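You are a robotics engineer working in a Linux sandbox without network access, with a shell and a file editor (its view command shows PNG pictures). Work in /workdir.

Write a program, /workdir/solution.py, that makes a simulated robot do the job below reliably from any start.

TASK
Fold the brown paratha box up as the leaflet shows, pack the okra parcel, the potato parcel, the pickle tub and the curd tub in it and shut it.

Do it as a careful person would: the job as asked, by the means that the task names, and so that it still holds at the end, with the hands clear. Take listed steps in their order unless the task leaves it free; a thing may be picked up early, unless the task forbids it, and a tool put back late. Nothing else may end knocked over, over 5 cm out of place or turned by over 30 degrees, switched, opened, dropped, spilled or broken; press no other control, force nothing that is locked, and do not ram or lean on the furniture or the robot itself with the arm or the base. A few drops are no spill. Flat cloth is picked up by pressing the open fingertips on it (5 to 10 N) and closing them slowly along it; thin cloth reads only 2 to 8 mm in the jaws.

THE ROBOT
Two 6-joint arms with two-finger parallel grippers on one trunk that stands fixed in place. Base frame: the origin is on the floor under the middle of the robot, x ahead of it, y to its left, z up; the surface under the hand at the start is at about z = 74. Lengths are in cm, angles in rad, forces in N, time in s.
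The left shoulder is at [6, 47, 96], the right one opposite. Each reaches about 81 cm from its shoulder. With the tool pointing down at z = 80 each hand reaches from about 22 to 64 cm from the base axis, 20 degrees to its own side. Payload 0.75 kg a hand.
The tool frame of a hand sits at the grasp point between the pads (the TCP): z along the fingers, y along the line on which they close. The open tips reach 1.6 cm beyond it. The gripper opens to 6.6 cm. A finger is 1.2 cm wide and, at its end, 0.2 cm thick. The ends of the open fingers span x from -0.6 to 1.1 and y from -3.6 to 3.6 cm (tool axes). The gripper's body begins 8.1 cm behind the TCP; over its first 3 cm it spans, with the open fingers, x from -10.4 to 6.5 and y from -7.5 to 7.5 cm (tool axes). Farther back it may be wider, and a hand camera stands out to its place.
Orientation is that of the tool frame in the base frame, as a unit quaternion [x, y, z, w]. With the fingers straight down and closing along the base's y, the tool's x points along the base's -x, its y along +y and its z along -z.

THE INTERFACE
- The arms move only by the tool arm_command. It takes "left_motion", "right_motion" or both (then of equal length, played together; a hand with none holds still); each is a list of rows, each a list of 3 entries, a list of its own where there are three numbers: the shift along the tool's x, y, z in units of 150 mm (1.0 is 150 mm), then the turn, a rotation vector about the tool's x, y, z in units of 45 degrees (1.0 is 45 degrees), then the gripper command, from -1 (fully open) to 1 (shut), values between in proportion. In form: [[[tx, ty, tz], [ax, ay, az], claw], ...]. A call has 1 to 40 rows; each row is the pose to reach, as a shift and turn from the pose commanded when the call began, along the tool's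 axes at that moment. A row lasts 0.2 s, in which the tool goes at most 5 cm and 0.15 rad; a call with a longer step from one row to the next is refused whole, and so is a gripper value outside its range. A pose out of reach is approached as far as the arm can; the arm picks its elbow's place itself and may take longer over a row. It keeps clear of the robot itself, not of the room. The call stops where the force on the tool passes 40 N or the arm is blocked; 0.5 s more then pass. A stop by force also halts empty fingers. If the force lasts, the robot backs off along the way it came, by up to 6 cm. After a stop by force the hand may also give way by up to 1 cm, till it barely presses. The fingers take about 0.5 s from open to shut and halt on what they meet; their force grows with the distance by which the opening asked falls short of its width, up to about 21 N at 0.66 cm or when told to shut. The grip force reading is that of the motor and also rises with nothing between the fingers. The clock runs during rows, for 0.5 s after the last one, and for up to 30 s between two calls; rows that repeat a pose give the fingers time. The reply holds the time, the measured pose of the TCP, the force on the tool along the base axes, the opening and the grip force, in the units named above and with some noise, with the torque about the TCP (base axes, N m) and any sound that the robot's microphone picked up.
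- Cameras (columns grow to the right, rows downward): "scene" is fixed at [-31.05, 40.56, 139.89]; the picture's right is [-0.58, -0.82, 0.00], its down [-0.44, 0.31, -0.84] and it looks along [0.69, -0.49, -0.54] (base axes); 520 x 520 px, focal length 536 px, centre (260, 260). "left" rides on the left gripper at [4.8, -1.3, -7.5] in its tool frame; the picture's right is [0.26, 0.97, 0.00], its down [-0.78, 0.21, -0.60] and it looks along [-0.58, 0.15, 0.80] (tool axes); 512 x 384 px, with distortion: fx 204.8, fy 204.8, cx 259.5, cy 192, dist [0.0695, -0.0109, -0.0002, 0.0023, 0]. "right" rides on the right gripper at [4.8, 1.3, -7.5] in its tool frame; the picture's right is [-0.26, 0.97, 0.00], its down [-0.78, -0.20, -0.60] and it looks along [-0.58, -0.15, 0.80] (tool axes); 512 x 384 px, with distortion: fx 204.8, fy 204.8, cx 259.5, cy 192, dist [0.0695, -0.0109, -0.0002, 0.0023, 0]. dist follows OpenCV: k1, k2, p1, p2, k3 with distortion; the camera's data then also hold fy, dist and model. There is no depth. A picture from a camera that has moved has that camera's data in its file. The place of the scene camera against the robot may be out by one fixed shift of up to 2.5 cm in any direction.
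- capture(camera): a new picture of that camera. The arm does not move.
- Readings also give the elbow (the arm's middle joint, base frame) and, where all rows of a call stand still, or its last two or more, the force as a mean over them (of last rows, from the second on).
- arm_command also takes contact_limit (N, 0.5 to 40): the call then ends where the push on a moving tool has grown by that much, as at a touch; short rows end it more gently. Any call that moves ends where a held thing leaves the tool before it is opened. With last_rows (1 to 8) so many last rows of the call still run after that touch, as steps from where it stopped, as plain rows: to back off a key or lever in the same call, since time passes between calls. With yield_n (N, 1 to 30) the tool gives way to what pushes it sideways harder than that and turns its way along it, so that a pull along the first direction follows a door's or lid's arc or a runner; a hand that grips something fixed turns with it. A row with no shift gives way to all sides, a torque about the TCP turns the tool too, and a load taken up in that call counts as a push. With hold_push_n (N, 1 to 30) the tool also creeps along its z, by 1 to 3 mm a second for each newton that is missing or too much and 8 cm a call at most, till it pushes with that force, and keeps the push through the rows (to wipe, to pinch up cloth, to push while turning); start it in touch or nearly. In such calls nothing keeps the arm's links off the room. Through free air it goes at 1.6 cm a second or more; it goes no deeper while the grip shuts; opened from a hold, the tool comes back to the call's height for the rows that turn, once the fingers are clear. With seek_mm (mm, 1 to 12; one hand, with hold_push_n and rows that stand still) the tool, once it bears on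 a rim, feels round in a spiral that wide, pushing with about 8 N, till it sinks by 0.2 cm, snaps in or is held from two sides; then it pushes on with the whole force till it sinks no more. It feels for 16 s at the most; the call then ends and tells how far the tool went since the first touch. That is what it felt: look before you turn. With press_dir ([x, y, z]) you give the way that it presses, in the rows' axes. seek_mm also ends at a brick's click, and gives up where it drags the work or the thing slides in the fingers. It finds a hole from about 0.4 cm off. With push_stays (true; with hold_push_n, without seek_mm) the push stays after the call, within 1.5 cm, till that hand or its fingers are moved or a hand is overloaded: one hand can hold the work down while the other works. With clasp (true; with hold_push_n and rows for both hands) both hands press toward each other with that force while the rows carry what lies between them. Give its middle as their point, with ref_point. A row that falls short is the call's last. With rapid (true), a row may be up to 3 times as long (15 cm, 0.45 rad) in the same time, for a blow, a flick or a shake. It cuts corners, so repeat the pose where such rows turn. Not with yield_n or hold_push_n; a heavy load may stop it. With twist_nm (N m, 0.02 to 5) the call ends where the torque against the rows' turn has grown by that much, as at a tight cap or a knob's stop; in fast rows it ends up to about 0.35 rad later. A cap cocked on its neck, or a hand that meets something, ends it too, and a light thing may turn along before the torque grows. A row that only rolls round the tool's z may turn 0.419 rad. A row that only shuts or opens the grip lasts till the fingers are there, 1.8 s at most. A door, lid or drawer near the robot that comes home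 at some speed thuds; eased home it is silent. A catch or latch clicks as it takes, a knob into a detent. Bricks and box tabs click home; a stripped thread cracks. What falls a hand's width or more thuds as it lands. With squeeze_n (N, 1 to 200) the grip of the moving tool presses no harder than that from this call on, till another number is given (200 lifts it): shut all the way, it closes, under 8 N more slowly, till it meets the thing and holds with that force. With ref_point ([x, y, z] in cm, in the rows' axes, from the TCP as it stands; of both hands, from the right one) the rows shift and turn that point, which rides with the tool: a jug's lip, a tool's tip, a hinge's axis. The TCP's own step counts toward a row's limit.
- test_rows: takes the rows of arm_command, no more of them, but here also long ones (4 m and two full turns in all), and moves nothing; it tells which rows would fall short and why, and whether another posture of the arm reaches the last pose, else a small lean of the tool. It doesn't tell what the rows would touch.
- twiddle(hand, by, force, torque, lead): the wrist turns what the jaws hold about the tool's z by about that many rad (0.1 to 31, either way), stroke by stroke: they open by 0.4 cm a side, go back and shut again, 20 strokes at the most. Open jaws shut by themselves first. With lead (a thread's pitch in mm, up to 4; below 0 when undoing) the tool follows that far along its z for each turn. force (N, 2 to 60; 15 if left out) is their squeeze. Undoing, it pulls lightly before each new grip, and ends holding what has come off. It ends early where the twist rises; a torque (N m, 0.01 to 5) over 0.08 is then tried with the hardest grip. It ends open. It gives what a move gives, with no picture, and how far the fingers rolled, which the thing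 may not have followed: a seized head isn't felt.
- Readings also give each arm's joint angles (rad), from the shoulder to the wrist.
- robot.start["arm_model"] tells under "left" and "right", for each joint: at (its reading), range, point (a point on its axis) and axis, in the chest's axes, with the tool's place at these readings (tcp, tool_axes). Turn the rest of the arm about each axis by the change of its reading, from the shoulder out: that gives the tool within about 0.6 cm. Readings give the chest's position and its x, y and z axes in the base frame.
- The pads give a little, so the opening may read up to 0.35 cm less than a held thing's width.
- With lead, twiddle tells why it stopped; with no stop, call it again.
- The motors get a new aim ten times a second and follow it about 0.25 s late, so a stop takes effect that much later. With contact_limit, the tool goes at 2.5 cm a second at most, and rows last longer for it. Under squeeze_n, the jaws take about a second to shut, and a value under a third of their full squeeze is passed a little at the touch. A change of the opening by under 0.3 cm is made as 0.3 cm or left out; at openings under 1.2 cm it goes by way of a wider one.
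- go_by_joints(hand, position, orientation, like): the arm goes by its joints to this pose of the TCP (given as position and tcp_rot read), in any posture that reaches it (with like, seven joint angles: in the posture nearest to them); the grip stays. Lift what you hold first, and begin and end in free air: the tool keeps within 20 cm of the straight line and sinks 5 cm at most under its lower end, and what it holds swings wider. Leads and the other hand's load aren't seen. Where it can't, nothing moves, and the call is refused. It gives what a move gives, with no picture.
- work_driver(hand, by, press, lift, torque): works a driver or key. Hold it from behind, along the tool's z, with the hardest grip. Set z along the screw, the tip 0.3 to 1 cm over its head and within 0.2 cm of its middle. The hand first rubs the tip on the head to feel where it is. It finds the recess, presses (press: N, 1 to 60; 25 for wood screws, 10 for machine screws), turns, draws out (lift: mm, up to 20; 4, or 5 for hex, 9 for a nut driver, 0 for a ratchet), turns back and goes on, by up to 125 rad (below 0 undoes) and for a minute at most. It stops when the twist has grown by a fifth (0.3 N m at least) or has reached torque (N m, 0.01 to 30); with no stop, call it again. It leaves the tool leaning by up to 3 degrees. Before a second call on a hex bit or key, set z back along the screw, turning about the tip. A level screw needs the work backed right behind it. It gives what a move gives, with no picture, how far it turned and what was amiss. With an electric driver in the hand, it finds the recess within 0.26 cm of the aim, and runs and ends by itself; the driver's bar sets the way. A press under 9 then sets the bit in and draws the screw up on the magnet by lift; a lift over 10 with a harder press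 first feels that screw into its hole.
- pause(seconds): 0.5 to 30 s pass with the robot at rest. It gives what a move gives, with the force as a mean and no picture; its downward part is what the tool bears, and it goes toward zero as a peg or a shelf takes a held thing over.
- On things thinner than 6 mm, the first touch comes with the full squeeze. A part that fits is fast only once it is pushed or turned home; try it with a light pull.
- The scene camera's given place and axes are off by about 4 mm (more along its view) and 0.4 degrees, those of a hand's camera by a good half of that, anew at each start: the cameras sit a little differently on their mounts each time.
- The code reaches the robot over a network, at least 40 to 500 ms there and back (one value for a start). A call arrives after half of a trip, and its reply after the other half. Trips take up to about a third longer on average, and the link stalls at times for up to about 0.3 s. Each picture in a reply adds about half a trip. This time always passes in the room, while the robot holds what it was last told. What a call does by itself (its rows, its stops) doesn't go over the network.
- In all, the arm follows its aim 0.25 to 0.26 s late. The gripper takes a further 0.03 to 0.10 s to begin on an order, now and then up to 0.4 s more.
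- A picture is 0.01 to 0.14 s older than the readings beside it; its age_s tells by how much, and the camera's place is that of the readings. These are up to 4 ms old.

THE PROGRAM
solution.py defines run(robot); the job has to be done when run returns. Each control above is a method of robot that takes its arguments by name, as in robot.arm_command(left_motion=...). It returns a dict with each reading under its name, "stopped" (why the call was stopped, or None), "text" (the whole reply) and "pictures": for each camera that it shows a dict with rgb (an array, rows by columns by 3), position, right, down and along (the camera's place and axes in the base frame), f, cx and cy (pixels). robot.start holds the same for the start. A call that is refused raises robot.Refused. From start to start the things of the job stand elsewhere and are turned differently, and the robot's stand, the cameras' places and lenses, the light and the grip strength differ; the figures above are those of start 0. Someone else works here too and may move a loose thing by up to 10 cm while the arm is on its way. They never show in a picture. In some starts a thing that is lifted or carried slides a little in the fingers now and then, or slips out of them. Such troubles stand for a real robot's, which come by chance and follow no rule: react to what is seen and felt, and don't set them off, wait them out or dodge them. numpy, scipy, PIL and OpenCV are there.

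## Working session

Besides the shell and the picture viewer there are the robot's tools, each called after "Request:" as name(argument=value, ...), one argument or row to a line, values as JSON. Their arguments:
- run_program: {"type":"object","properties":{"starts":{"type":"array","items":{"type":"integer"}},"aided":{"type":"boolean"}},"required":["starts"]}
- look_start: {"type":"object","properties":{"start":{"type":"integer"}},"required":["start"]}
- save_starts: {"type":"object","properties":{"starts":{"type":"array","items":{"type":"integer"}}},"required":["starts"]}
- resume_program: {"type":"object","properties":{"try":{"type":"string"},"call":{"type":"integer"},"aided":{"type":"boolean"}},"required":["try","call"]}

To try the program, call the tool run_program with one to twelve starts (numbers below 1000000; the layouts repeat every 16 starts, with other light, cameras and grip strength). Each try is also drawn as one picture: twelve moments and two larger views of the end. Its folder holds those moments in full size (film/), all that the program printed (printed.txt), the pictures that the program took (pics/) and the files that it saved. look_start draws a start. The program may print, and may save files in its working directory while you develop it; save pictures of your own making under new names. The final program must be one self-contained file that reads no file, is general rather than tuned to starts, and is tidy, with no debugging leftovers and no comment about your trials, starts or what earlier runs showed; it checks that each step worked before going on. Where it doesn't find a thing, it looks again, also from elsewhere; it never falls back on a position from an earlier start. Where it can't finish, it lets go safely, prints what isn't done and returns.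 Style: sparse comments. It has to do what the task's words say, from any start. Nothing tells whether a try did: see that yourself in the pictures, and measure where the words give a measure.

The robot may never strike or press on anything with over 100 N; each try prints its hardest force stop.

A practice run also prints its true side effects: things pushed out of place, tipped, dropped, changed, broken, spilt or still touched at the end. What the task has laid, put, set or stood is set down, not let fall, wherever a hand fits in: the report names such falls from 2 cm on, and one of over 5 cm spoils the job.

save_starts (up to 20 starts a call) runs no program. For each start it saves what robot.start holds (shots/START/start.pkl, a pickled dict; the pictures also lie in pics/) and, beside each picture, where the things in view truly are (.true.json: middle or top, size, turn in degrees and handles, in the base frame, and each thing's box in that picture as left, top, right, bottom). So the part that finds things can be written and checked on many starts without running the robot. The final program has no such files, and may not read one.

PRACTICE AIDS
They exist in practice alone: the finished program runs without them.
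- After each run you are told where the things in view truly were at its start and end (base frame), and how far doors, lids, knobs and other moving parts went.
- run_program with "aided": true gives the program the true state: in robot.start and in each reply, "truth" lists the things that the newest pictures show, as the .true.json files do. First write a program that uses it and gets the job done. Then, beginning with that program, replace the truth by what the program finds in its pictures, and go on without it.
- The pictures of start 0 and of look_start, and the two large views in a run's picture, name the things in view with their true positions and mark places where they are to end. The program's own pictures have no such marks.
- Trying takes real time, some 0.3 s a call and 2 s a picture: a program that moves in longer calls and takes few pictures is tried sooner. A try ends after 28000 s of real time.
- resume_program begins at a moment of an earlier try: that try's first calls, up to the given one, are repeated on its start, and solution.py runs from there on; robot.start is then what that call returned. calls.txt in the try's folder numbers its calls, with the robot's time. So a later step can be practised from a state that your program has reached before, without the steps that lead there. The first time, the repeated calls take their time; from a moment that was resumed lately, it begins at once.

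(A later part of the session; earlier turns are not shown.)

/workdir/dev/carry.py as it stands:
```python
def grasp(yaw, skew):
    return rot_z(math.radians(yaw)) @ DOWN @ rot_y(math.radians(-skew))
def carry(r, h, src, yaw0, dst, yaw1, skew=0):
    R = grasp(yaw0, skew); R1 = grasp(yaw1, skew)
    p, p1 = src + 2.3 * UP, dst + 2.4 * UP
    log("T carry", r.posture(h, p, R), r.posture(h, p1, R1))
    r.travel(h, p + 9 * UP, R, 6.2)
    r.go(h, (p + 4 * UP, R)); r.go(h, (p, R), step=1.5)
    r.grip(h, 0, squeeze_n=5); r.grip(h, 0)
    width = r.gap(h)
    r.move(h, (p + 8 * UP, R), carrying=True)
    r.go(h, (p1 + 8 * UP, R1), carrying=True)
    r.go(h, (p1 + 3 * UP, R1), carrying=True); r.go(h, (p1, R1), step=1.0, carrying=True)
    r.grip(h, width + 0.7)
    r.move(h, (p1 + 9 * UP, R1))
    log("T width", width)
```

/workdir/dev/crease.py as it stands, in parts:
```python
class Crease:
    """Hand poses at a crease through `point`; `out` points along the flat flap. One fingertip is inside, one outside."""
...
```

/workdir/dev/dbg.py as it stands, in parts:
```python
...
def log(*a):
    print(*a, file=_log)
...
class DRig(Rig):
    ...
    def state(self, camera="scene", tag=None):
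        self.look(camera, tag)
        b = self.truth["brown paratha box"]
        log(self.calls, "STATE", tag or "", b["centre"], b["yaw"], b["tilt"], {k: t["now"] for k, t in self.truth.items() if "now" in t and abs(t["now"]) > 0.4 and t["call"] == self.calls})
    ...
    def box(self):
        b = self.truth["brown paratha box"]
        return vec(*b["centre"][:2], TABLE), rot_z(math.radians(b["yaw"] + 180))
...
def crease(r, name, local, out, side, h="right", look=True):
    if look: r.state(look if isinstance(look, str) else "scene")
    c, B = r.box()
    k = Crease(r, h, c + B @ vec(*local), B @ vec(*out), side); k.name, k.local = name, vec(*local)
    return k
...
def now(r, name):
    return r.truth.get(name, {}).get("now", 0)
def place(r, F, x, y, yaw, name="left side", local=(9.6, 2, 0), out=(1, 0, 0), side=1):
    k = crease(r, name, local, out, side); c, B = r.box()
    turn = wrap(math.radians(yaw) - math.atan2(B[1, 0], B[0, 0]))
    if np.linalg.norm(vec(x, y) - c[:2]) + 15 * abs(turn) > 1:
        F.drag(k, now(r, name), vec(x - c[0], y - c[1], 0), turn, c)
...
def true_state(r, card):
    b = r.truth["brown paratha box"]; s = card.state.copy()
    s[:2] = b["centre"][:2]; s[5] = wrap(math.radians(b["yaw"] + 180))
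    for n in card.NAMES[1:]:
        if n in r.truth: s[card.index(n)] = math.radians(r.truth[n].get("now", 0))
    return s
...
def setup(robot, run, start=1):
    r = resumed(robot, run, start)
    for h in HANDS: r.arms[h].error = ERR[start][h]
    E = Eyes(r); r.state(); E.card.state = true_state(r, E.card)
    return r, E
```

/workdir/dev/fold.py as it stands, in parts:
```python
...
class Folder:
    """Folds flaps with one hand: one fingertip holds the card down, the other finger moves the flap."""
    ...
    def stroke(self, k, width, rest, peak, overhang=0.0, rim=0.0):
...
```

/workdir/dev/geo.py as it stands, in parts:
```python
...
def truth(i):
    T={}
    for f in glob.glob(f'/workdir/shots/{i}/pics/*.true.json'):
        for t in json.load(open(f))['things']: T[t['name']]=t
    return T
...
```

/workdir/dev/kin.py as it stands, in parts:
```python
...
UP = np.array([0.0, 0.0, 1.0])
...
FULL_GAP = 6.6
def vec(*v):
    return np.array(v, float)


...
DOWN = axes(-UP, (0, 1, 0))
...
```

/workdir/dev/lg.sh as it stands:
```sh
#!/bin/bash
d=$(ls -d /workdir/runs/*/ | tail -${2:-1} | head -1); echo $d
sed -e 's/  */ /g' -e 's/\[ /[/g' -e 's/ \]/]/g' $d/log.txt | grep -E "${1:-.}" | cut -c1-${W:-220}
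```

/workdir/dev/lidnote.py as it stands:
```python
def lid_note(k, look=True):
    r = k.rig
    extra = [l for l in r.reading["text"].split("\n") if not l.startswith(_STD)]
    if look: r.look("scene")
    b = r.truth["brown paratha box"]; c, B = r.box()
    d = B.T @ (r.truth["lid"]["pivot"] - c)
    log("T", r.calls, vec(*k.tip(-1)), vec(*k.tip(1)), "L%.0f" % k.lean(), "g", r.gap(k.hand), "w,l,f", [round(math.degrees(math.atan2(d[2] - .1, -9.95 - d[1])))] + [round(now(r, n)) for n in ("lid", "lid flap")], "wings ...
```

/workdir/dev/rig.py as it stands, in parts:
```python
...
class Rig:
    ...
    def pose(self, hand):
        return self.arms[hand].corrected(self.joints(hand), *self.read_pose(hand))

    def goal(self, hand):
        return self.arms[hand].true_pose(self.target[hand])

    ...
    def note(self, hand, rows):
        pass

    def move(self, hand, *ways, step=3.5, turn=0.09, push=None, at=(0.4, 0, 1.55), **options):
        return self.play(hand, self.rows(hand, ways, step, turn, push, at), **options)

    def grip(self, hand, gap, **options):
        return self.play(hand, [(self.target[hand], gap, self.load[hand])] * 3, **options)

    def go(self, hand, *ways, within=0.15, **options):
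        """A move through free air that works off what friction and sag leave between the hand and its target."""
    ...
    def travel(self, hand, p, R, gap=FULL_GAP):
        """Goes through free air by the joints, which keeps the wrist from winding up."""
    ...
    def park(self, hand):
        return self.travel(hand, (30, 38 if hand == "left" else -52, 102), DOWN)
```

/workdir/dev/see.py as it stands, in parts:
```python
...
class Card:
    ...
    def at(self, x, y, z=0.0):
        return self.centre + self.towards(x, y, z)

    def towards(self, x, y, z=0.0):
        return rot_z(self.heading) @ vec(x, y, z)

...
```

Request:
resume_program(
  try="055_start1",
  call=800,
  aided=true,
)

```text
start 1: the program ran to its end; ended at 1151 s after 28 calls; force stops 0; side effects: order box lid is still touched; picture: runs/056_start1/film.png
truly, at the start (base frame, cm): brown paratha box middle [32.5, -30.1, 74.1], turned -174.0 degrees; okra parcel middle [46.1, 9.1, 75.6], turned 133.0 degrees; brown paratha box inside top [32.5, -30.2, 74.2], turned -174.0 degrees; potato parcel middle [41.4, 14.1, 75.6], turned 135.0 degrees; pickle tub middle [37.4, 0.5, 75.8], turned 134.0 degrees; curd tub middle [32.4, 5.7, 75.8], turned 134.0 degrees; brown paratha box left side middle [44.7, -28.9, 74.1], turned to 0.0 degrees (shut 90.0, open 0.0); brown paratha box front wall middle [31.2, -17.6, 74.1], turned to -0.0 degrees (shut 90.0, open 0.0); brown paratha box left front ear middle [43.3, -16.3, 74.1], turned to -0.0 degrees (shut 90.0, open 0.0); brown paratha box wall top middle [30.9, -14.8, 74.1], turned to -0.0 degrees (shut 90.0, open 0.0); brown paratha box inner wall middle [30.6, -12.0, 74.1], turned to -0.0 degrees (shut 90.0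, open 0.0); brown paratha box back wall middle [33.8, -42.6, 74.1], turned to -0.0 degrees (shut 90.0, open 0.0); brown paratha box right side middle [20.4, -31.4, 74.1], turned to 0.0 degrees (shut 90.0, open 0.0); brown paratha box left back ear middle [45.9, -41.3, 74.1], turned to 0.0 degrees (shut 90.0, open 0.0); order tray middle [40.3, 8.3, 74.6], turned 134.0 degrees; leaflet middle [65.2, -33.4, 87.3], turned -88.0 degrees
truly, at the end (base frame, cm): brown paratha box middle [30.8, -28.0, 74.1], turned -179.0 degrees; okra parcel middle [30.9, -33.7, 75.4], turned 90.0 degrees; potato parcel middle [30.5, -28.0, 75.4], turned 90.0 degrees; pickle tub middle [34.1, -22.1, 75.6], turned 179.0 degrees; curd tub middle [26.9, -22.4, 75.6], turned 177.0 degrees; brown paratha box lid middle [30.8, -28.4, 81.0], turned to 79.6 degrees (shut 90.0, open 0.0); brown paratha box lid flap middle [30.7, -18.2, 80.5], turned to 79.8 degrees (shut 90.0, open 0.0); brown paratha box wall top middle [30.7, -18.2, 79.3], turned to 85.4 degrees (shut 90.0, open 0.0); brown paratha box inner wall middle [30.7, -18.5, 76.8], turned to 93.8 degrees (shut 90.0, open 0.0); brown paratha box right lid wing middle [21.6, -27.8, 79.0], turned to 91.0 degrees (shut 90.0, open 0.0); brown paratha box left side middle [40.4, -27.9, 76.7], turned to 90.0 degrees (shut 90.0, open 0.0); brown paratha box front wall middle [30.7, -18.0, 76.7], turned to 89.5 degrees (shut 90.0, open 0.0); brown paratha box right side middle [21.2, -28.1, 76.7], turned to 89.1 degrees (shut 90.0, open 0.0); brown paratha box back wall middle [30.9, -37.9, 76.7], turned to 90.5 degrees (shut 90.0, open 0.0); brown paratha box left back ear middle [37.7, -37.6, 76.7], turned to 90.0 degrees (shut 90.0, open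 0.0); leaflet middle [65.2, -33.4, 87.3], turned -88.0 degrees
truly, parts that move: brown paratha box left side turns from 90 (shut) to 0 (open) degrees: 0 at the start, 0 to 90 on the way, 90 at the end; brown paratha box front wall turns from 90 (shut) to 0 (open) degrees: -0 at the start, -0 to 89.5 on the way, 89.5 at the end; brown paratha box left front ear turns from 90 (shut) to 0 (open) degrees: -0 at the start, -0 to -0 on the way, -0 at the end; brown paratha box wall top turns from 90 (shut) to 0 (open) degrees: -0 at the start, -0 to 85.4 on the way, 85.4 at the end; brown paratha box inner wall turns from 90 (shut) to 0 (open) degrees: -0 at the start, -0 to 93.8 on the way, 93.8 at the end; brown paratha box back wall turns from 90 (shut) to 0 (open) degrees: -0 at the start, -0 to 90.5 on the way, 90.5 at the end; brown paratha box right side turns from 90 (shut) to 0 (open) degrees: 0 at the start, 0 to 89.1 on the way, 89.1 at the end; brown paratha box left back ear turns from 90 (shut) to 0 (open) degrees: 0 at the start, 0 to 90 on the way, 90 at the end
```

```bash
cd /workdir; W=200 dev/lg.sh '^T|SEE|stopp|reach|heard' | tail -40
```

```text
/workdir/runs/056_start1/
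T [-0.87 0.71 1.8 0.36 1.39 -1.11]
T 785 [20.99 2.67] [20.99 2.67] L-50 g 0.0 w,l,f [13, 6, 84] wings,ears [92, 91, 89, 90] [-2 2 1] [30.8, -28.1] -179.0 
T 787 [17.9 11.7] [17.9 11.7] L-51 g 0.0 w,l,f [29, 11, 84] wings,ears [92, 91, 89, 90] [2 -2 -4] [30.8, -28.1] -179.0 
T 789 [11.09 16.06] [11.09 16.06] L-50 g 0.0 w,l,f [45, 17, 84] wings,ears [92, 91, 89, 90] [3 -2 -2] [30.8, -28.1] -179.0 
T 791 [4.19 16.06] [4.19 16.06] L-50 g 0.0 w,l,f [60, 23, 84] wings,ears [92, 91, 89, 90] [4 -3 -1] [30.8, -28.1] -179.0 
T 793 [-0.03 14.56] [-0.03 14.56] L-50 g 0.0 w,l,f [76, 24, 84] wings,ears [92, 91, 89, 90] [0 -1 3] [30.8, -28.1] -179.0 
T 795 [-2.47 13.11] [-2.47 13.11] L-50 g 0.0 w,l,f [88, 23, 84] wings,ears [92, 91, 90, 90] [1 -1 2] [30.8, -28.1] -179.0 
T 797 [-4.3 12.18] [-4.3 12.18] L-49 g 0.0 w,l,f [91, 32, 84] wings,ears [92, 91, 90, 90] [0 -1 2] [30.8, -28.1] -179.0 
T 799 [-6.69 11.67] [-6.69 11.67] L-38 g 0.0 w,l,f [91, 46, 84] wings,ears [92, 91, 90, 90] [1 -1 -2] [30.8, -28.0] -179.0 
T 801 [-8.73 10.6] [-8.73 10.6] L-28 g 0.0 w,l,f [91, 58, 84] wings,ears [92, 91, 90, 90] [0 -1 -1] [30.8, -28.0] -179.0 
T 803 [-9.81 9.41] [-9.81 9.41] L-22 g 0.0 w,l,f [91, 67, 84] wings,ears [92, 91, 90, 90] [-3 -2 2] [30.8, -28.0] -179.0 
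T 805 [-10.72 8.5] [-10.72 8.5] L-17 g 0.0 w,l,f [91, 73, 84] wings,ears [92, 91, 90, 90] [-2 -1 1] [30.8, -28.0] -179.0 
T 807 [-11.38 7.37] [-11.38 7.37] L-12 g 0.0 w,l,f [91, 80, 80] wings,ears [92, 91, 90, 90] [-2 -3 2] [30.8, -28.0] -179.0 
```

```bash
cd /workdir/dev; cat > e33.py <<'EOF'
def run(robot):
    r, E = setup(robot, "055_start1"); card = E.card; h = "right"
    Crease.note = lid_note
    k = Crease(r, h, card.at(0, -9.95), card.towards(0, -1), 1)
    def on_lid(w, l, d, lean, gap=0, off=0.15):
        a, b = math.radians(w), math.radians(w + l)
        p = 5.28 * vec(math.cos(a), math.sin(a)) + d * vec(math.cos(b), math.sin(b)) + off * vec(math.sin(b), -math.cos(b)) + (0, 0.1)
        return k.pose(1, *p, lean, gap)
    def tuck(l, f, depth=3.2, back=4.7):
        along, down = back + depth * math.cos(math.radians(f)) + 0.1, depth * math.sin(math.radians(f)) + 0.2
        return on_lid(90, l, 19.22 - back, math.degrees(math.atan2(down, along)) + l - 90, math.hypot(along, down))
    r.travel(h, *k.pose(0, 28, 14, -50, 0))
    r.go(h, k.pose(0, 27, 5, -50, 0), k.pose(0, 21, 2.5, -50, 0), squeeze_n=200)
    r.move(h, *[on_lid(w, l, d, -50 + max(0, w + l - 125) * 0.6) for w, l, d in ((25, 10, 16), (45, 14, 14), (65, 16, 11), (80, 18, 9), (90, 20, 8), (90, 35, 9), (90, 50, 12), (90, 62, 14.5))], step=1.5); k.note()
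    r.move(h, on_lid(90, 62, 14.5, -34, 3), on_lid(90, 62, 14.5, -34, 6.6), step=0.8); k.note()
    r.go(h, on_lid(90, 66, 14.5, -10, 6.6), on_lid(90, 70, 14.5, 8, 6.6), step=0.8); k.note()
    for l, f in ((70, 85), (70, 100), (70, 115), (75, 115), (80, 115), (81, 100)):
        r.move(h, tuck(l, f), step=0.5); k.note()
    r.move(h, on_lid(90, 82, 14.5, 12, 5.6), on_lid(90, 82, 14.5, -8, 5.6), step=0.8); k.note()
    r.move(h, on_lid(90, 85, 14.5, -5, 3), on_lid(90, 90, 15, 0, 3), step=0.6); k.note()
    r.move(h, on_lid(90, 90, 15, 0, 3), on_lid(90, 90, 15, 0, 3), push=-8 * UP); k.note()
    r.move(h, on_lid(90, 90, 15, 0, 3, 2), on_lid(90, 90, 15, 0, 3, 10), step=1); k.note()
    r.robot.pause(seconds=10); k.note()
EOF
./mk.sh kin.py rig.py see.py eyes.py crease.py fold.py dbg.py lidnote.py carry.py e33.py
```

```text
(no output)
```

Request:
resume_program(
  try="055_start1",
  call=800,
  aided=true,
)

```text
start 1: the program ran to its end; ended at 1177 s after 34 calls; force stops 0; side effects: none; picture: runs/057_start1/film.png
truly, at the start (base frame, cm): brown paratha box middle [32.5, -30.1, 74.1], turned -174.0 degrees; okra parcel middle [46.1, 9.1, 75.6], turned 133.0 degrees; brown paratha box inside top [32.5, -30.2, 74.2], turned -174.0 degrees; potato parcel middle [41.4, 14.1, 75.6], turned 135.0 degrees; pickle tub middle [37.4, 0.5, 75.8], turned 134.0 degrees; curd tub middle [32.4, 5.7, 75.8], turned 134.0 degrees; brown paratha box left side middle [44.7, -28.9, 74.1], turned to 0.0 degrees (shut 90.0, open 0.0); brown paratha box front wall middle [31.2, -17.6, 74.1], turned to -0.0 degrees (shut 90.0, open 0.0); brown paratha box left front ear middle [43.3, -16.3, 74.1], turned to -0.0 degrees (shut 90.0, open 0.0);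 brown paratha box wall top middle [30.9, -14.8, 74.1], turned to -0.0 degrees (shut 90.0, open 0.0); brown paratha box inner wall middle [30.6, -12.0, 74.1], turned to -0.0 degrees (shut 90.0, open 0.0); brown paratha box back wall middle [33.8, -42.6, 74.1], turned to -0.0 degrees (shut 90.0, open 0.0); brown paratha box right side middle [20.4, -31.4, 74.1], turned to 0.0 degrees (shut 90.0, open 0.0); brown paratha box left back ear middle [45.9, -41.3, 74.1], turned to 0.0 degrees (shut 90.0, open 0.0); order tray middle [40.3, 8.3, 74.6], turned 134.0 degrees; leaflet middle [65.2, -33.4, 87.3], turned -88.0 degrees
truly, at the end (base frame, cm): brown paratha box middle [30.9, -28.4, 74.1], turned -180.0 degrees; okra parcel middle [30.9, -34.0, 75.4], turned 90.0 degrees; brown paratha box inside top [30.9, -28.5, 74.2], turned -180.0 degrees; potato parcel middle [30.6, -28.3, 75.4], turned 90.0 degrees; pickle tub middle [34.2, -22.4, 75.6], turned 179.0 degrees; curd tub middle [27.0, -22.7, 75.6], turned 177.0 degrees; brown paratha box lid flap middle [30.8, -21.2, 87.0], turned to 91.2 degrees (shut 90.0, open 0.0); brown paratha box lid middle [30.9, -30.5, 84.1], turned to 64.9 degrees (shut 90.0, open 0.0); brown paratha box wall top middle [30.8, -18.6, 79.3], turned to 85.3 degrees (shut 90.0, open 0.0); brown paratha box inner wall middle [30.8, -18.9, 76.8], turned to 93.9 degrees (shut 90.0, open 0.0); brown paratha box right lid wing middle [21.7, -29.2, 82.5], turned to 90.8 degrees (shut 90.0, open 0.0); brown paratha box front wall middle [30.8, -18.4, 76.7], turned to 89.5 degrees (shut 90.0, open 0.0); brown paratha box left side middle [40.5, -28.3, 76.7], turned to 90.0 degrees (shut 90.0, open 0.0); brown paratha box right side middle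 [21.2, -28.5, 76.7], turned to 89.2 degrees (shut 90.0, open 0.0); order tray middle [40.3, 8.4, 74.6], turned 134.0 degrees; leaflet middle [65.2, -33.4, 87.3], turned -88.0 degrees
truly, parts that move: brown paratha box left side turns from 90 (shut) to 0 (open) degrees: 0 at the start, 0 to 90 on the way, 90 at the end; brown paratha box front wall turns from 90 (shut) to 0 (open) degrees: -0 at the start, -0 to 89.5 on the way, 89.5 at the end; brown paratha box left front ear turns from 90 (shut) to 0 (open) degrees: -0 at the start, -0 to -0 on the way, -0 at the end; brown paratha box wall top turns from 90 (shut) to 0 (open) degrees: -0 at the start, -0 to 85.4 on the way, 85.3 at the end; brown paratha box inner wall turns from 90 (shut) to 0 (open) degrees: -0 at the start, -0 to 93.9 on the way, 93.9 at the end; brown paratha box back wall turns from 90 (shut) to 0 (open) degrees: -0 at the start, -0 to 90.5 on the way, 84.9 at the end; brown paratha box right side turns from 90 (shut) to 0 (open) degrees: 0 at the start, 0 to 89.2 on the way, 89.2 at the end; brown paratha box left back ear turns from 90 (shut) to 0 (open) degrees: 0 at the start, 0 to 89.4 on the way, 89.4 at the end
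```

```bash
cd /workdir; W=200 dev/lg.sh '^T|SEE|stopp|reach|heard' | tail -40
```

```text
/workdir/runs/057_start1/
T 786 [-12.68 12.53] [-12.68 12.53] L-33 g 0.0 w,l,f [91, 60, 84] wings,ears [92, 91, 89, 90] [-3 -1 0] [30.8, -27.9] -179.0 
T 788 [-18.13 16.08] [-12.74 12.53] L-33 g 6.46 w,l,f [91, 60, 84] wings,ears [92, 91, 89, 90] [0 0 -4] [30.8, -27.9] -179.0 
T 792 [-19.97 9.46] [-13.58 10.37] L8 g 6.46 w,l,f [91, 69, 84] wings,ears [92, 91, 89, 90] [3 3 -2] [30.8, -27.9] -179.0 
T 794 [-19.46 9.18] [-13.55 10.6] L14 g 6.08 w,l,f [91, 68, 92] wings,ears [92, 91, 89, 90] [-3 -3 0] [30.8, -27.9] -179.0 
T 796 [-18.62 8.98] [-13.52 10.69] L18 g 5.38 w,l,f [88, 70, 104] wings,ears [92, 91, 89, 90] [-2 -3 1] [30.8, -27.8] -179.0 
T 798 [-17.79 8.98] [-13.69 10.64] L22 g 4.42 w,l,f [86, 72, 116] wings,ears [92, 91, 89, 89] [-1 -3 1] [30.8, -27.8] -179.0 
T 800 [-18. 7.42] [-14.07 9.43] L27 g 4.42 w,l,f [86, 77, 117] wings,ears [92, 91, 89, 89] [-2 -3 2] [30.8, -27.8] -179.0 
T 802 [-18.13 5.84] [-14.37 8.16] L32 g 4.42 w,l,f [86, 82, 118] wings,ears [92, 91, 89, 89] [-1 -2 1] [30.8, -27.8] -179.0 
T 804 [-18.85 4.94] [-14.19 7.56] L29 g 5.34 w,l,f [87, 83, 106] wings,ears [92, 91, 89, 90] [3 4 -2] [30.8, -27.8] -179.0 
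T 806 [-19.71 8.39] [-14.14 7.63] L-8 g 5.63 w,l,f [87, 83, 93] wings,ears [92, 91, 89, 90] [3 3 -1] [30.8, -27.8] -179.0 
T 808 [-17.87 5.73] [-14.83 5.74] L0 g 3.04 w,l,f [91, 89, 92] wings,ears [92, 91, 89, 90] [-3 -3 1] [30.9, -28.4] -180.0 
T 810 [-17.69 5.32] [-14.65 5.36] L1 g 3.04 w,l,f [91, 90, 91] wings,ears [92, 91, 89, 90] [-1 0 2] [30.9, -28.4] -180.0 
T 812 [-17.87 15.48] [-14.83 15.49] L0 g 3.04 w,l,f [85, 65, 91] wings,ears [92, 91, 89, 89] [0 1 -3] [30.9, -28.4] -180.0 
T 814 [-17.87 15.48] [-14.83 15.49] L0 g 3.04 w,l,f [85, 65, 91] wings,ears [92, 91, 89, 89] [0 1 -3] [30.9, -28.4] -180.0 
```

```bash
cd /workdir/dev; for f in e14 e17 e18 e19 e22 e23 e25 e26 e27; do echo "# $f"; cat $f.py; done; grep -E 'stroke' ../runs/050_start1/log.txt ../runs/051_start1/log.txt
```

```text
# e14
def run(robot):
    r = DRig(robot); h = "right"
    r.arms[h].error = ERR1
    r.move("left", ((25, 30, 105), DOWN))
    F = Folder(r, h)
    fold(r, F, "left side", (9.6, 2, 0), (1, 0, 0), 1, 5.19, 152, 75)
    place(r, F, 37.5, -27, 0)
    fold(r, F, "right side", (-9.6, 2, 0), (-1, 0, 0), -1, 5.19, 152, 75, look="right")
    r.state("scene")
# e17
def run(robot):
    r = resumed(robot, "034_start1"); h = "right"
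    r.arms[h].error = ERR1
    F = Folder(r, h)
    r.state()
    ear(r, F, -1, 1, -1)
    ear(r, F, -1, -1, 1)
    place(r, F, 37, -27, 0)
    r.state()
    ear(r, F, 1, 1, -1)
    ear(r, F, 1, -1, 1)
    r.move(h, ((35, -50, 95), DOWN))
    r.state("scene")
# e18
def run(robot):
    r = resumed(robot, "036_start1"); h = "right"
    r.arms[h].error = ERR1
    F = Folder(r, h)
    fold(r, F, "inner wall", (-2, 15.375, 0), (0, 1, 0), -1, 5.315, 152, 65, softer=0.5, rest=lambda: now(r, "inner wall") + now(r, "wall top"), look="right")
    r.state("scene")
# e19
def run(robot):
    r = resumed(robot, "037_start1"); h = "right"
    r.arms[h].error = ERR1
    F = Folder(r, h)
    for i in range(4):
        k = crease(r, "front wall", (-2, 9.95, 0), (0, 1, 0), -1, look="right")
        a = now(r, "front wall"); c = a + now(r, "inner wall") + now(r, "wall top")
        if a > 40 or (i > 1 and a < 2): break
        F.stroke(k, 5.72, a, 92, overhang=max(0, 5.1 * math.cos(math.radians(c + 2))), rim=5.1)
    r.state("scene")
# e22
def run(robot):
    r, E = setup(robot, "038_start1"); card = E.card
    F = Folder(r, "right")
    r.park("left")
    k = Crease(r, "right", card.at(9.6, 0), card.towards(1, 0), 1)
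    F.drag(k, card["left side"], vec(29, -20.5, TABLE) - card.centre, -0.17 - card.heading, card.centre)
    card.state[[0, 1, 5]] = 29, -20.5, -0.17
    p = vec(30, -30, 100)
    r.travel("right", p, E.facing(p, card.at(0, 3), 60))
    walls = {"front wall": (0, 95), "inner wall": (30, 110)}
    compare(r, card, "%.2f" % card.track(E.view("right"), walls))
    hold = Crease(r, "right", card.at(1.5, -7.5), card.towards(1, 0), -1, skew=12)
    r.travel("right", *hold.pose(0, 0, 10, 0, 3))
    r.go("right", hold.pose(0, 0, 1, 0, 3))
    for f in (5, 20):
        r.move("right", hold.pose(0, 0, 0.2, 0, 3), hold.pose(0, 0, 0.2, 0, 3), push=-f * UP, at=hold.offset(0, 3))
    p = vec(28, 3, 95)
    r.travel("left", p, E.facing(p, card.at(0, 8), -20))
    compare(r, card, "%.2f" % card.track(E.view("left"), walls))
    r.state("scene")
# e23
def between(k, outer, inner, less=0.0):
    d = np.subtract(outer, inner)
    gap = np.linalg.norm(d)
    return k.pose(1, *outer, math.degrees(math.atan2(d[1], d[0])), gap, max(0.01, gap - less))
def run(robot):
    r, E = setup(robot, "042_start1"); card = E.card; h = "left"
    Crease.note = front_note
    k = Crease(r, h, card.at(-1.5, 9.95), card.towards(0, 1), -1, skew=-25); k.local = vec(-1.5, 9.95, 0)
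    def under(angle, clear=0.0):
        a = math.radians(angle)
        off = 0.1 + clear + 1.1 * max(0, math.tan(math.radians(55) - a))
        return 4.6 * vec(math.cos(a), math.sin(a)) + off * vec(math.sin(a), -math.cos(a)) + (0, 0.1)
    trim = np.zeros(3)
    def follow(ways, **o):
        nonlocal trim
        ok = r.move(h, *[(p + trim, R, g) for p, R, g in ways], step=0.5, **o)
        trim = trim + 0.6 * np.clip((ways[-1][0] - r.pose(h)[0]) @ k.out, -0.4, 0.4) * k.out
        k.note()
        return ok
    a0 = card["front wall"]
    first = under(a0, 0.7)
    r.travel(h, *k.pose(1, *(first + 7 * vec(0.57, 0.82)), -35, FULL_GAP))
    r.go(h, k.pose(1, *first, -35, FULL_GAP), step=2, squeeze_n=200); k.note()
    for angles in (np.linspace(a0, 70, 4), (75, 80), (83,), (85,), (86,)):
        follow([k.pose(1, *under(a), -35, FULL_GAP) for a in angles])
    follow([k.pose(1, *under(86), -35, 4.5)] * 2)
    for group in ([-15], [-10], [-5], [0], [5], [10, 15], [20, 25], [30, 35, 40], [45, 50, 55], [60, 65, 70], [75, 80, 85], [90]):
        ways = []
        for angle in group:
            a = math.radians(angle); s = np.clip(angle / 60, 0, 1)
            inner = vec(0.3 - 0.75 * s, 5.75 - 0.45 * s) - 4 * vec(math.cos(a), math.sin(a)) + 0.1 * vec(-math.sin(a), math.cos(a))
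            lean = math.radians(np.interp(angle, (-15, 40, 70, 90), (33, 22, 10, 4)))
            along = 0.4 - 0.3 * s
            ways.append(between(k, vec(along, inner[1] - (along - inner[0]) * math.tan(lean)), inner, 0.2))
        if not follow(ways, push=-3 * UP) or r.force(h)[2] > 24:
            r.state("left")
            return
    r.grip(h, 0); k.note()
    r.grip(h, 3); k.note()
    r.move(h, k.pose(0, -0.2, 8, -10, 3)); k.note()
    p = vec(28, 3, 95)
    r.travel(h, p, E.facing(p, card.at(0, 8), -20)); r.state("left")
# e25
def run(robot):
    r, E = setup(robot, "048_start1"); card = E.card; h = "left"; g = "right"
    Crease.note = front_note
    k = Crease(r, h, card.at(-1.5, 9.95), card.towards(0, 1), -1, skew=-25); k.local = vec(-1.5, 9.95, 0)
    top = Crease(r, g, card.at(7, 9.6), card.towards(1, 0), -1)
    def note():
        p, R = r.pose(g); c, B = r.box()
        log("T right tip", B.T @ (p + R @ top.offset(0, 0) - c), r.force(g), [r.truth[n]["now"] for n in ("front wall", "wall top", "inner wall")]); k.note()
    note()
    for f in (33, 36, 36, 38):
        r.move(g, *[top.pose(0, 0, 5.5, -30, 0)] * 2, push=-f * UP); note()
        r.grip(h, 0, squeeze_n=200); note()
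        r.grip(h, 1.3); note()
        r.grip(h, 0); note()
    r.move(g, top.pose(0, 0, 8, -30, 0)); note()
    r.grip(h, 3); k.note()
    r.state("left")
# e26
def run(robot):
    r, E = setup(robot, "049_start1"); card = E.card; h = "right"
    F = Folder(r, h)
    p, R = r.goal("left"); r.move("left", (p + 9 * UP, R, FULL_GAP)); r.park("left")
    r.travel(h, *Crease(r, h, card.at(9.6, 0), card.towards(1, 0), 1).pose(0, 0, 12, 0, 5))
    place(r, F, 35, -22, 8)
    for name, local, out, side, width in (("left lid wing", (9.24, -26.5, 0), (1, 0, 0), 1, 4.52), ("right lid wing", (-9.24, -26.5, 0), (-1, 0, 0), -1, 4.52), ("lid flap", (0, -34.45, 0), (0, -1, 0), 1, 4.49)):
        k = crease(r, name, local, out, side)
        log("T", name, [r.posture(h, *k.pose(0, 1, 1, l, 6)[:2]) for l in (0, 25, 48)])
        r.travel(h, *k.pose(0, 2, 12, 0, FULL_GAP))
        log("T names", list(r.truth))
        if name == "lid flap": name = [n for n in r.truth if "flap" in n][0]
        fold(r, F, name, local, out, side, width, 165, 78, look="right")
    r.state("scene")
# e27
def grasp(yaw, skew):
    return rot_z(math.radians(yaw)) @ DOWN @ rot_y(math.radians(-skew))
def run(robot):
    r, E = setup(robot, "050_start1"); card = E.card; h = "right"
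    F = Folder(r, h)
    name = "left lid wing"
    for i in range(3):
        k = crease(r, name, (9.24, -26.5, 0), (1, 0, 0), 1, look="scene"); k.skew = 20
        log("T", name, [r.posture(h, *k.pose(0, 1, 1, l, 6)[:2]) for l in (0, 25, 48)])
        if i == 0: r.travel(h, *k.pose(0, 2, 12, 0, FULL_GAP))
        r.state("right")
        if now(r, name) > 75: break
        F.stroke(k, 4.52, now(r, name), 165)
    r.travel(h, *Crease(r, h, card.at(9.6, 0), card.towards(1, 0), 1).pose(0, 0, 12, 0, 5))
    place(r, F, 30.5, -20.5, 3)
    r.state(); c, B = r.box()
    for name, slot, yaw in (("okra parcel", (0, -5.3), 0), ("potato parcel", (0, 0.1), 0), ("pickle tub", (3.5, 5.5), 90), ("curd tub", (-3.5, 5.5), 90)):
        t = r.truth[name]
        R = grasp(t["yaw"] - 90 if "parcel" in name else 45, 25)
        tip = vec(0.4, 0, 1.55)
        p = vec(*t["centre"][:2], 75.2) - R @ tip + rot_z(math.radians(t["yaw"] - 90))[:, 0] * 0.4
        log("T", name, R[:, 2], r.posture(h, p, R), r.posture(h, p + 8 * UP, R))
        r.travel(h, p + 9 * UP, R, 6.2)
        r.go(h, (p + 4 * UP, R)); r.go(h, (p, R), step=1.5)
        r.grip(h, 0, squeeze_n=5); r.grip(h, 0)
        width = r.gap(h)
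        r.move(h, (p + 8 * UP, R), carrying=True)
        R1 = grasp(yaw + 3, 25)
        p1 = c + B @ vec(*slot, 1.0) + R1 @ R.T @ (p - vec(*t["centre"][:2], 75.2))
        r.go(h, (p1 + 8 * UP, R1), carrying=True)
        r.go(h, (p1 + 3 * UP, R1), carrying=True); r.go(h, (p1, R1), step=1.0, carrying=True)
        r.grip(h, width + 0.7)
        r.move(h, (p1 + 9 * UP, R1))
        r.state("right")
        log("T", name, width, B.T @ (r.truth[name]["centre"] - c), r.truth[name]["yaw"], r.truth[name]["tilt"])
    r.state("scene")
../runs/050_start1/log.txt:stroke 0.4 inside 1.9 to 69.40000000000002
../runs/050_start1/log.txt:stroke -0.1 inside 1.2 to 59.900000000000006
../runs/050_start1/log.txt:stroke 0.8 inside 1.3 to 57.8
../runs/050_start1/log.txt:stroke 1.3 inside 1.5 to 64.3
../runs/050_start1/log.txt:stroke 29.4 inside 2.6 to 164.4
../runs/050_start1/log.txt:stroke 0.5 inside 1.8 to 66.5
../runs/050_start1/log.txt:stroke 30.3 inside 2.6 to 165.3
../runs/051_start1/log.txt:stroke 0.3 inside 1.8 to 66.3
../runs/051_start1/log.txt:stroke 29.7 inside 2.7 to 164.7
```

```bash
cd /workdir/dev; cat > lidp.py <<'EOF'
def lidfuncs(r, card, h="right"):
    k = Crease(r, h, card.at(0, -9.95), card.towards(0, -1), 1)
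    def on_lid(w, l, d, lean, gap=0, off=0.15):
        a, b = math.radians(w), math.radians(w + l)
        p = 5.28 * vec(math.cos(a), math.sin(a)) + d * vec(math.cos(b), math.sin(b)) + off * vec(math.sin(b), -math.cos(b)) + (0, 0.1)
        return k.pose(1, *p, lean, gap)
    def tuck(l, f, depth=3.2, back=4.7):
        along, down = back + depth * math.cos(math.radians(f)) + 0.1, depth * math.sin(math.radians(f)) + 0.2
        return on_lid(90, l, 19.22 - back, math.degrees(math.atan2(down, along)) + l - 90, math.hypot(along, down))
    return k, on_lid, tuck
EOF
cat > e34.py <<'EOF'
def run(robot):
    r, E = setup(robot, "049_start1"); card = E.card; h = "right"
    F = Folder(r, h)
    p, R = r.goal("left"); r.move("left", (p + 9 * UP, R, FULL_GAP)); r.park("left")
    r.travel(h, *Crease(r, h, card.at(9.6, 0), card.towards(1, 0), 1).pose(0, 0, 12, 0, 5))
    place(r, F, 35.5, -22, 8)
    for name, local, out, side, width, skew, peak in (("left lid wing", (9.24, -26.5, 0), (1, 0, 0), 1, 4.52, 20, 135), ("lid flap", (0, -34.45, 0), (0, -1, 0), 1, 4.49, 0, 120), ("right lid wing", (-9.24, -26.5, 0), (-1, 0, 0), -1, 4.52, 0, 135)):
        for i in range(4):
            k = crease(r, name, local, out, side, look="scene"); k.skew = skew
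            if i == 0: r.travel(h, *k.pose(0, 2, 12, 0, FULL_GAP))
            r.state("right")
            if now(r, name) > 55: break
            F.stroke(k, width, now(r, name), peak)
    r.travel(h, *Crease(r, h, card.at(9.6, 0), card.towards(1, 0), 1).pose(0, 0, 12, 0, 5))
    place(r, F, 31, -18.2, -2)
    r.state(); card.state = true_state(r, card)
    Crease.note = lid_note
    hold = Crease(r, "left", card.at(-2.5, 9.72), card.towards(0, 1), -1, skew=-25)
    r.travel(h, card.at(5, -12, 14), DOWN, 0)
    r.travel("left", *hold.pose(0, 0, 11, 0, 2.2)); r.go("left", hold.pose(0, 0, 7, 0, 2.2)); r.go("left", hold.pose(0, 0, 2.5, 0, 2.2)); r.grip("left", 0, squeeze_n=200)
    for sx, skew in ((1, -12), (-1, 25)):
        k = Crease(r, h, card.at(9.6 * sx, -9.7), card.towards(0, -1), 1, skew=skew)
        def at(e, height=3.7, clear=0.0):
            a = math.radians(e); n = vec(math.cos(a), -math.sin(a))
            d = 3.2 * vec(-math.sin(a), -math.cos(a)) + n * (0.1 + clear) + (0.6 * n[0], 0.45 * n[1])
            p, R, g = k.pose(0, -d[1], height, 0, 0)
            return p + card.towards(sx * d[0], 0), R, g
        r.go(h, at(70, 9, 1), at(70, 3.7, 1))
        r.move(h, *[at(e) for e in (80, 95, 110, 125, 140, 155, 166)], step=0.6)
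        r.move(h, at(130), at(90), at(80, 3.7, 0.5), at(80, 9, 0.5), step=1.5); k.note()
    k, on_lid, tuck = lidfuncs(r, card)
    def held(theta, gap, up=0, pull=0):
        a = math.radians(theta)
        return k.pose(0, *((24.5 + pull) * vec(math.cos(a), math.sin(a)) + (2.4 + up) * vec(-math.sin(a), math.cos(a))), min(0.9 * theta, 65), gap)
    r.travel(h, *k.pose(0, 30, 12, -50, 0))
    r.go(h, k.pose(0, 29, 0.8, -50, 0)); k.note()
    r.move(h, k.pose(0, 25.3, 0.6, -50, 0)); k.note()
    r.state("scene")
EOF
./mk.sh kin.py rig.py see.py eyes.py crease.py fold.py dbg.py lidnote.py lidp.py carry.py e34.py
```

```text
(no output)
```

Request:
resume_program(
  try="049_start1",
  call=432,
  aided=true,
)

```text
start 1: the program ran to its end; ended at 855 s after 168 calls; force stops 4, the hardest at 47 N; side effects: order box front is still touched; order box inner is still touched; order box flap is still touched; picture: runs/058_start1/film.png
truly, at the start (base frame, cm): brown paratha box middle [32.5, -30.1, 74.1], turned -174.0 degrees; okra parcel middle [46.1, 9.1, 75.6], turned 133.0 degrees; brown paratha box inside top [32.5, -30.2, 74.2], turned -174.0 degrees; potato parcel middle [41.4, 14.1, 75.6], turned 135.0 degrees; pickle tub middle [37.4, 0.5, 75.8], turned 134.0 degrees; curd tub middle [32.4, 5.7, 75.8], turned 134.0 degrees; brown paratha box left side middle [44.7, -28.9, 74.1], turned to 0.0 degrees (shut 90.0, open 0.0); brown paratha box front wall middle [31.2, -17.6, 74.1], turned to -0.0 degrees (shut 90.0, open 0.0); brown paratha box left front ear middle [43.3, -16.3, 74.1], turned to -0.0 degrees (shut 90.0, open 0.0); brown paratha box wall top middle [30.9, -14.8, 74.1], turned to -0.0 degrees (shut 90.0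, open 0.0); brown paratha box inner wall middle [30.6, -12.0, 74.1], turned to -0.0 degrees (shut 90.0, open 0.0); brown paratha box back wall middle [33.8, -42.6, 74.1], turned to -0.0 degrees (shut 90.0, open 0.0); brown paratha box right side middle [20.4, -31.4, 74.1], turned to 0.0 degrees (shut 90.0, open 0.0); brown paratha box left back ear middle [45.9, -41.3, 74.1], turned to 0.0 degrees (shut 90.0, open 0.0); order tray middle [40.3, 8.3, 74.6], turned 134.0 degrees; leaflet middle [65.2, -33.4, 87.3], turned -88.0 degrees
truly, at the end (base frame, cm): brown paratha box middle [31.1, -18.5, 74.7], turned 178.0 degrees; okra parcel middle [46.1, 9.2, 75.6], turned 133.0 degrees; brown paratha box inside top [31.1, -18.7, 74.8], turned 178.0 degrees; pickle tub middle [37.4, 0.6, 75.8], turned 134.0 degrees; curd tub middle [32.4, 5.8, 75.8], turned 134.0 degrees; brown paratha box lid flap middle [29.6, -53.9, 76.1], turned to 64.6 degrees (shut 90.0, open 0.0); brown paratha box wall top middle [31.5, -8.8, 80.0], turned to 87.6 degrees (shut 90.0, open 0.0); brown paratha box inner wall middle [31.5, -9.1, 77.5], turned to 93.0 degrees (shut 90.0, open 0.0); brown paratha box front wall middle [31.5, -8.6, 77.4], turned to 89.5 degrees (shut 90.0, open 0.0); brown paratha box left front ear middle [38.1, -9.1, 77.4], turned to 89.6 degrees (shut 90.0, open 0.0); brown paratha box lid middle [30.0, -43.3, 74.3], turned to 0.1 degrees (shut 90.0, open 0.0); brown paratha box right side middle [21.4, -18.2, 77.3], turned to 89.1 degrees (shut 90.0, open 0.0); brown paratha box left lid wing middle [39.8, -44.1, 76.3], turned to 73.5 degrees (shut 90.0, open 0.0); brown paratha box left side middle [40.7, -19.0, 77.3], turned to 90.0 degrees (shut 90.0, open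 0.0); brown paratha box right back ear middle [23.8, -28.0, 77.2], turned to 89.7 degrees (shut 90.0, open 0.0); order tray middle [40.3, 8.4, 74.6], turned 134.0 degrees
truly, parts that move: brown paratha box left side turns from 90 (shut) to 0 (open) degrees: 0 at the start, 0 to 147 on the way, 90 at the end; brown paratha box front wall turns from 90 (shut) to 0 (open) degrees: -0 at the start, -4.7 to 93.3 on the way, 89.5 at the end; brown paratha box left front ear turns from 90 (shut) to 0 (open) degrees: -0 at the start, -19 to 129.6 on the way, 89.6 at the end; brown paratha box wall top turns from 90 (shut) to 0 (open) degrees: -0 at the start, -0.6 to 90.5 on the way, 87.6 at the end; brown paratha box inner wall turns from 90 (shut) to 0 (open) degrees: -0 at the start, -0.1 to 155.4 on the way, 93 at the end; brown paratha box back wall turns from 90 (shut) to 0 (open) degrees: -0 at the start, -1.3 to 2.3 on the way, -0.5 at the end; brown paratha box right side turns from 90 (shut) to 0 (open) degrees: 0 at the start, 0 to 147.6 on the way, 89.1 at the end; brown paratha box left back ear turns from 90 (shut) to 0 (open) degrees: 0 at the start, -18.9 to 172 on the way, 88.6 at the end
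```

```bash
cd /workdir; W=200 dev/lg.sh 'w,l,f|stroke|stopp|reach|heard' | tail -40; tail -1 runs/058_start1/calls.txt
```

```text
/workdir/runs/058_start1/
stroke 0.4 inside 1.9 to 69.40000000000002
stroke 25.2 inside 2.4 to 133.2
stroke 1.3 inside 1.9 to 70.3
stroke 36.2 inside 2.9 to 120.2
stroke 1.2 inside 1.6 to 64.2
stroke 29.4 inside 2.7 to 134.4
T 573 [1.71 9.01] [1.71 9.01] L0 g 0.0 w,l,f [0, 0, 63] wings,ears [74, 71, 89, 78] [0 0 -3] [31.3, -18.3] 178.0 1
T 578 [1.67 9.01] [1.67 9.01] L1 g 0.0 w,l,f [1, 0, 63] wings,ears [74, 71, 89, 90] [0 0 -3] [31.0, -18.5] 178.0 1
T 583 [29.01 0.93] [29.01 0.93] L-50 g 0.0 w,l,f [4, 0, 63] wings,ears [74, 71, 89, 90] [1 -1 -3] [31.0, -18.6] 178.0 
T 585 [25.48 0.8] [25.48 0.8] L-50 g 0.0 w,l,f [4, 0, 65] wings,ears [74, 71, 89, 90] [2 -2 -4] [31.1, -18.5] 178.0 
600 854.4 s capture
```

```bash
cd /workdir/dev; cat > e35.py <<'EOF'
def run(robot):
    r, E = setup(robot, "058_start1"); card = E.card; h = "right"
    F = Folder(r, h); Crease.note = lid_note
    k, on_lid, tuck = lidfuncs(r, card)
    r.move(h, k.pose(0, 30, 3, -50, 0), k.pose(0, 30, 12, -40, 0))
    r.grip("left", 2.2); r.grip("left", 0, squeeze_n=200); k.note()
    def held(theta, gap, up=0, pull=0):
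        a, f = math.radians(theta), math.radians(theta + 63)
        return k.pose(0, *((24.5 + pull) * vec(math.cos(a), math.sin(a)) + (2.4 + up) * vec(math.cos(f), math.sin(f))), min(theta - 27, 50), gap)
    r.go(h, held(0, 3, 7), held(0, 3), step=2); r.grip(h, 0, squeeze_n=200); k.note()
    for a in (20, 40, 60, 80):
        r.move(h, *[held(a - s, 0, pull=0.1) for s in (15, 10, 5, 0)], push=2 * (math.cos(math.radians(a)) * k.out + math.sin(math.radians(a)) * UP)); k.note()
    r.move(h, *[held(a, 0) for a in range(75, 19, -5)]); k.note()
    r.grip(h, 3); r.move(h, held(20, 3, 6)); k.note()
    r.go(h, k.pose(0, 29, 14, -50, 0), k.pose(0, 27, 5, -50, 0), k.pose(0, 21, 2.5, -50, 0), squeeze_n=200); k.note()
    path = [on_lid(w, l, d, -50) for w, l, d in ((25, 10, 16), (45, 14, 14), (65, 16, 11), (80, 18, 9), (90, 22, 8))]
    r.move(h, *path, step=1.5); k.note()
    r.move(h, *path[3:0:-1], on_lid(20, 5, 17, -50), on_lid(20, 5, 24, -50), on_lid(40, 5, 28, -30), step=2.5); k.note()
    p, R = r.goal("left"); r.grip("left", 2.2); r.move("left", (p + 9 * UP, R)); r.park("left")
    r.travel(h, card.at(9.6, -10, 28), DOWN)
    r.travel(h, *Crease(r, h, card.at(9.6, 0), card.towards(1, 0), 1).pose(0, 0, 12, 0, 5))
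    place(r, F, 31, -28, 0)
    r.state(); c, B = r.box()
    for name, slot, yaw in (("pickle tub", (3.7, 5.5), 90), ("curd tub", (-3.7, 5.5), 90), ("okra parcel", (0, -5.8), 0), ("potato parcel", (0, 0.05), 0)):
        t = r.truth[name]; lift = 0.45 * UP
        if "parcel" in name:
            r.travel(h, (35, -25, 100), DOWN)
            carry(r, "left", vec(*t["centre"][:2], 74.4), t["yaw"] - 90, vec(28.5, -6, 74), 0)
            r.state("left"); r.park("left"); t = r.truth[name]
            carry(r, h, vec(*t["centre"][:2], 74) + lift, t["yaw"] % 180 - 90, c + B @ vec(*slot, 0.2) + lift, 0)
        else:
            carry(r, h, vec(*t["centre"][:2], 74.4), 45, c + B @ vec(*slot, 0.2), yaw, 20)
        r.state("right")
        log("T", name, B.T @ (r.truth[name]["centre"] - c), r.truth[name]["yaw"], r.truth[name]["tilt"])
    r.state("scene"); card.state = true_state(r, card); log("T packed at", r.calls)
    k, on_lid, tuck = lidfuncs(r, card)
    r.travel(h, card.at(0, -10, 30), DOWN, 0)
    r.travel(h, *k.pose(0, 25, 22, -50, 0))
    r.go(h, k.pose(0, 28, 12, -50, 0), k.pose(0, 21, 5, -50, 0), squeeze_n=200)
    r.move(h, *[on_lid(w, l, d, -50 + max(0, w + l - 125) * 0.6) for w, l, d in ((25, 10, 16), (45, 14, 14), (65, 16, 11), (80, 18, 9), (90, 20, 8), (90, 35, 9), (90, 50, 12), (90, 62, 14.5))], step=1.5); k.note()
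    r.move(h, on_lid(90, 62, 14.5, -34, 3), on_lid(90, 62, 14.5, -34, 6.6), step=0.8); k.note()
    r.go(h, on_lid(90, 66, 14.5, -10, 6.6), on_lid(90, 70, 14.5, 8, 6.6), step=0.8); k.note()
    for l, f in ((70, 85), (70, 100), (70, 115), (75, 115), (80, 115), (81, 100)):
        r.move(h, tuck(l, f), step=0.5); k.note()
    r.move(h, on_lid(90, 82, 14.5, 12, 5.6), on_lid(90, 82, 14.5, -8, 5.6), step=0.8); k.note()
    r.move(h, on_lid(90, 85, 14.5, -5, 3), on_lid(90, 90, 15, 0, 3), step=0.6); k.note()
    r.move(h, on_lid(90, 90, 15, 0, 3), on_lid(90, 90, 15, 0, 3), push=-8 * UP); k.note()
    r.move(h, on_lid(90, 90, 15, 0, 3, 2), on_lid(90, 90, 15, 0, 3, 10), step=1); k.note()
    r.robot.pause(seconds=20); k.note()
EOF
./mk.sh kin.py rig.py see.py eyes.py crease.py fold.py dbg.py lidnote.py lidp.py carry.py e35.py
```

```text
(no output)
```

Request:
resume_program(
  try="058_start1",
  call=600,
  aided=true,
)

```text
start 1: the program ran to its end; ended at 1131 s after 191 calls; force stops 1, the hardest at 40 N; side effects: order box lid is still touched; picture: runs/059_start1/film.png
truly, at the start (base frame, cm): brown paratha box middle [32.5, -30.1, 74.1], turned -174.0 degrees; okra parcel middle [46.1, 9.1, 75.6], turned 133.0 degrees; brown paratha box inside top [32.5, -30.2, 74.2], turned -174.0 degrees; potato parcel middle [41.4, 14.1, 75.6], turned 135.0 degrees; pickle tub middle [37.4, 0.5, 75.8], turned 134.0 degrees; curd tub middle [32.4, 5.7, 75.8], turned 134.0 degrees; brown paratha box left side middle [44.7, -28.9, 74.1], turned to 0.0 degrees (shut 90.0, open 0.0); brown paratha box front wall middle [31.2, -17.6, 74.1], turned to -0.0 degrees (shut 90.0, open 0.0); brown paratha box left front ear middle [43.3, -16.3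, 74.1], turned to -0.0 degrees (shut 90.0, open 0.0); brown paratha box wall top middle [30.9, -14.8, 74.1], turned to -0.0 degrees (shut 90.0, open 0.0); brown paratha box inner wall middle [30.6, -12.0, 74.1], turned to -0.0 degrees (shut 90.0, open 0.0); brown paratha box back wall middle [33.8, -42.6, 74.1], turned to -0.0 degrees (shut 90.0, open 0.0); brown paratha box right side middle [20.4, -31.4, 74.1], turned to 0.0 degrees (shut 90.0, open 0.0); brown paratha box left back ear middle [45.9, -41.3, 74.1], turned to 0.0 degrees (shut 90.0, open 0.0); order tray middle [40.3, 8.3, 74.6], turned 134.0 degrees; leaflet middle [65.2, -33.4, 87.3], turned -88.0 degrees
truly, at the end (base frame, cm): brown paratha box middle [32.7, -16.8, 74.1], turned 179.0 degrees; okra parcel middle [32.5, -22.5, 75.4], turned 90.0 degrees; brown paratha box inside top [32.7, -16.9, 74.2], turned 179.0 degrees; potato parcel middle [32.3, -18.1, 75.4], turned 90.0 degrees; pickle tub middle [35.8, -13.4, 75.6], turned 171.0 degrees; curd tub middle [28.9, -13.4, 75.6], turned 173.0 degrees; brown paratha box lid middle [32.6, -22.6, 86.3], turned to 62.7 degrees (shut 90.0, open 0.0); brown paratha box lid flap middle [32.7, -14.3, 93.7], turned to 50.1 degrees (shut 90.0, open 0.0); brown paratha box right lid wing middle [21.4, -21.7, 86.2], turned to 18.5 degrees (shut 90.0, open 0.0); brown paratha box left lid wing middle [43.8, -22.0, 86.1], turned to 19.6 degrees (shut 90.0, open 0.0); brown paratha box back wall middle [32.5, -27.7, 76.5], turned to 67.0 degrees (shut 90.0, open 0.0); brown paratha box right back ear middle [25.7, -26.4, 76.7], turned to 89.7 degrees (shut 90.0, open 0.0); brown paratha box right side middle [23.0, -16.6, 76.7], turned to 89.1 degrees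 (shut 90.0, open 0.0); brown paratha box left back ear middle [39.4, -26.6, 76.7], turned to 88.6 degrees (shut 90.0, open 0.0); brown paratha box inner wall middle [32.8, -8.7, 78.2], turned to 83.5 degrees (shut 90.0, open 0.0); brown paratha box left side middle [42.3, -16.9, 76.7], turned to 89.1 degrees (shut 90.0, open 0.0)
truly, parts that move: brown paratha box left side turns from 90 (shut) to 0 (open) degrees: 0 at the start, 0 to 90.1 on the way, 89.1 at the end; brown paratha box front wall turns from 90 (shut) to 0 (open) degrees: -0 at the start, -0 to 90.5 on the way, 89.5 at the end; brown paratha box left front ear turns from 90 (shut) to 0 (open) degrees: -0 at the start, -0 to 90 on the way, 89.6 at the end; brown paratha box wall top turns from 90 (shut) to 0 (open) degrees: -0 at the start, -0 to 88.6 on the way, 46.7 at the end; brown paratha box inner wall turns from 90 (shut) to 0 (open) degrees: -0 at the start, -0 to 98.3 on the way, 83.5 at the end; brown paratha box back wall turns from 90 (shut) to 0 (open) degrees: -0 at the start, -1.1 to 91.9 on the way, 67 at the end; brown paratha box right side turns from 90 (shut) to 0 (open) degrees: 0 at the start, 0 to 89.3 on the way, 89.1 at the end; brown paratha box left back ear turns from 90 (shut) to 0 (open) degrees: 0 at the start, 0 to 172 on the way, 88.6 at the end
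```

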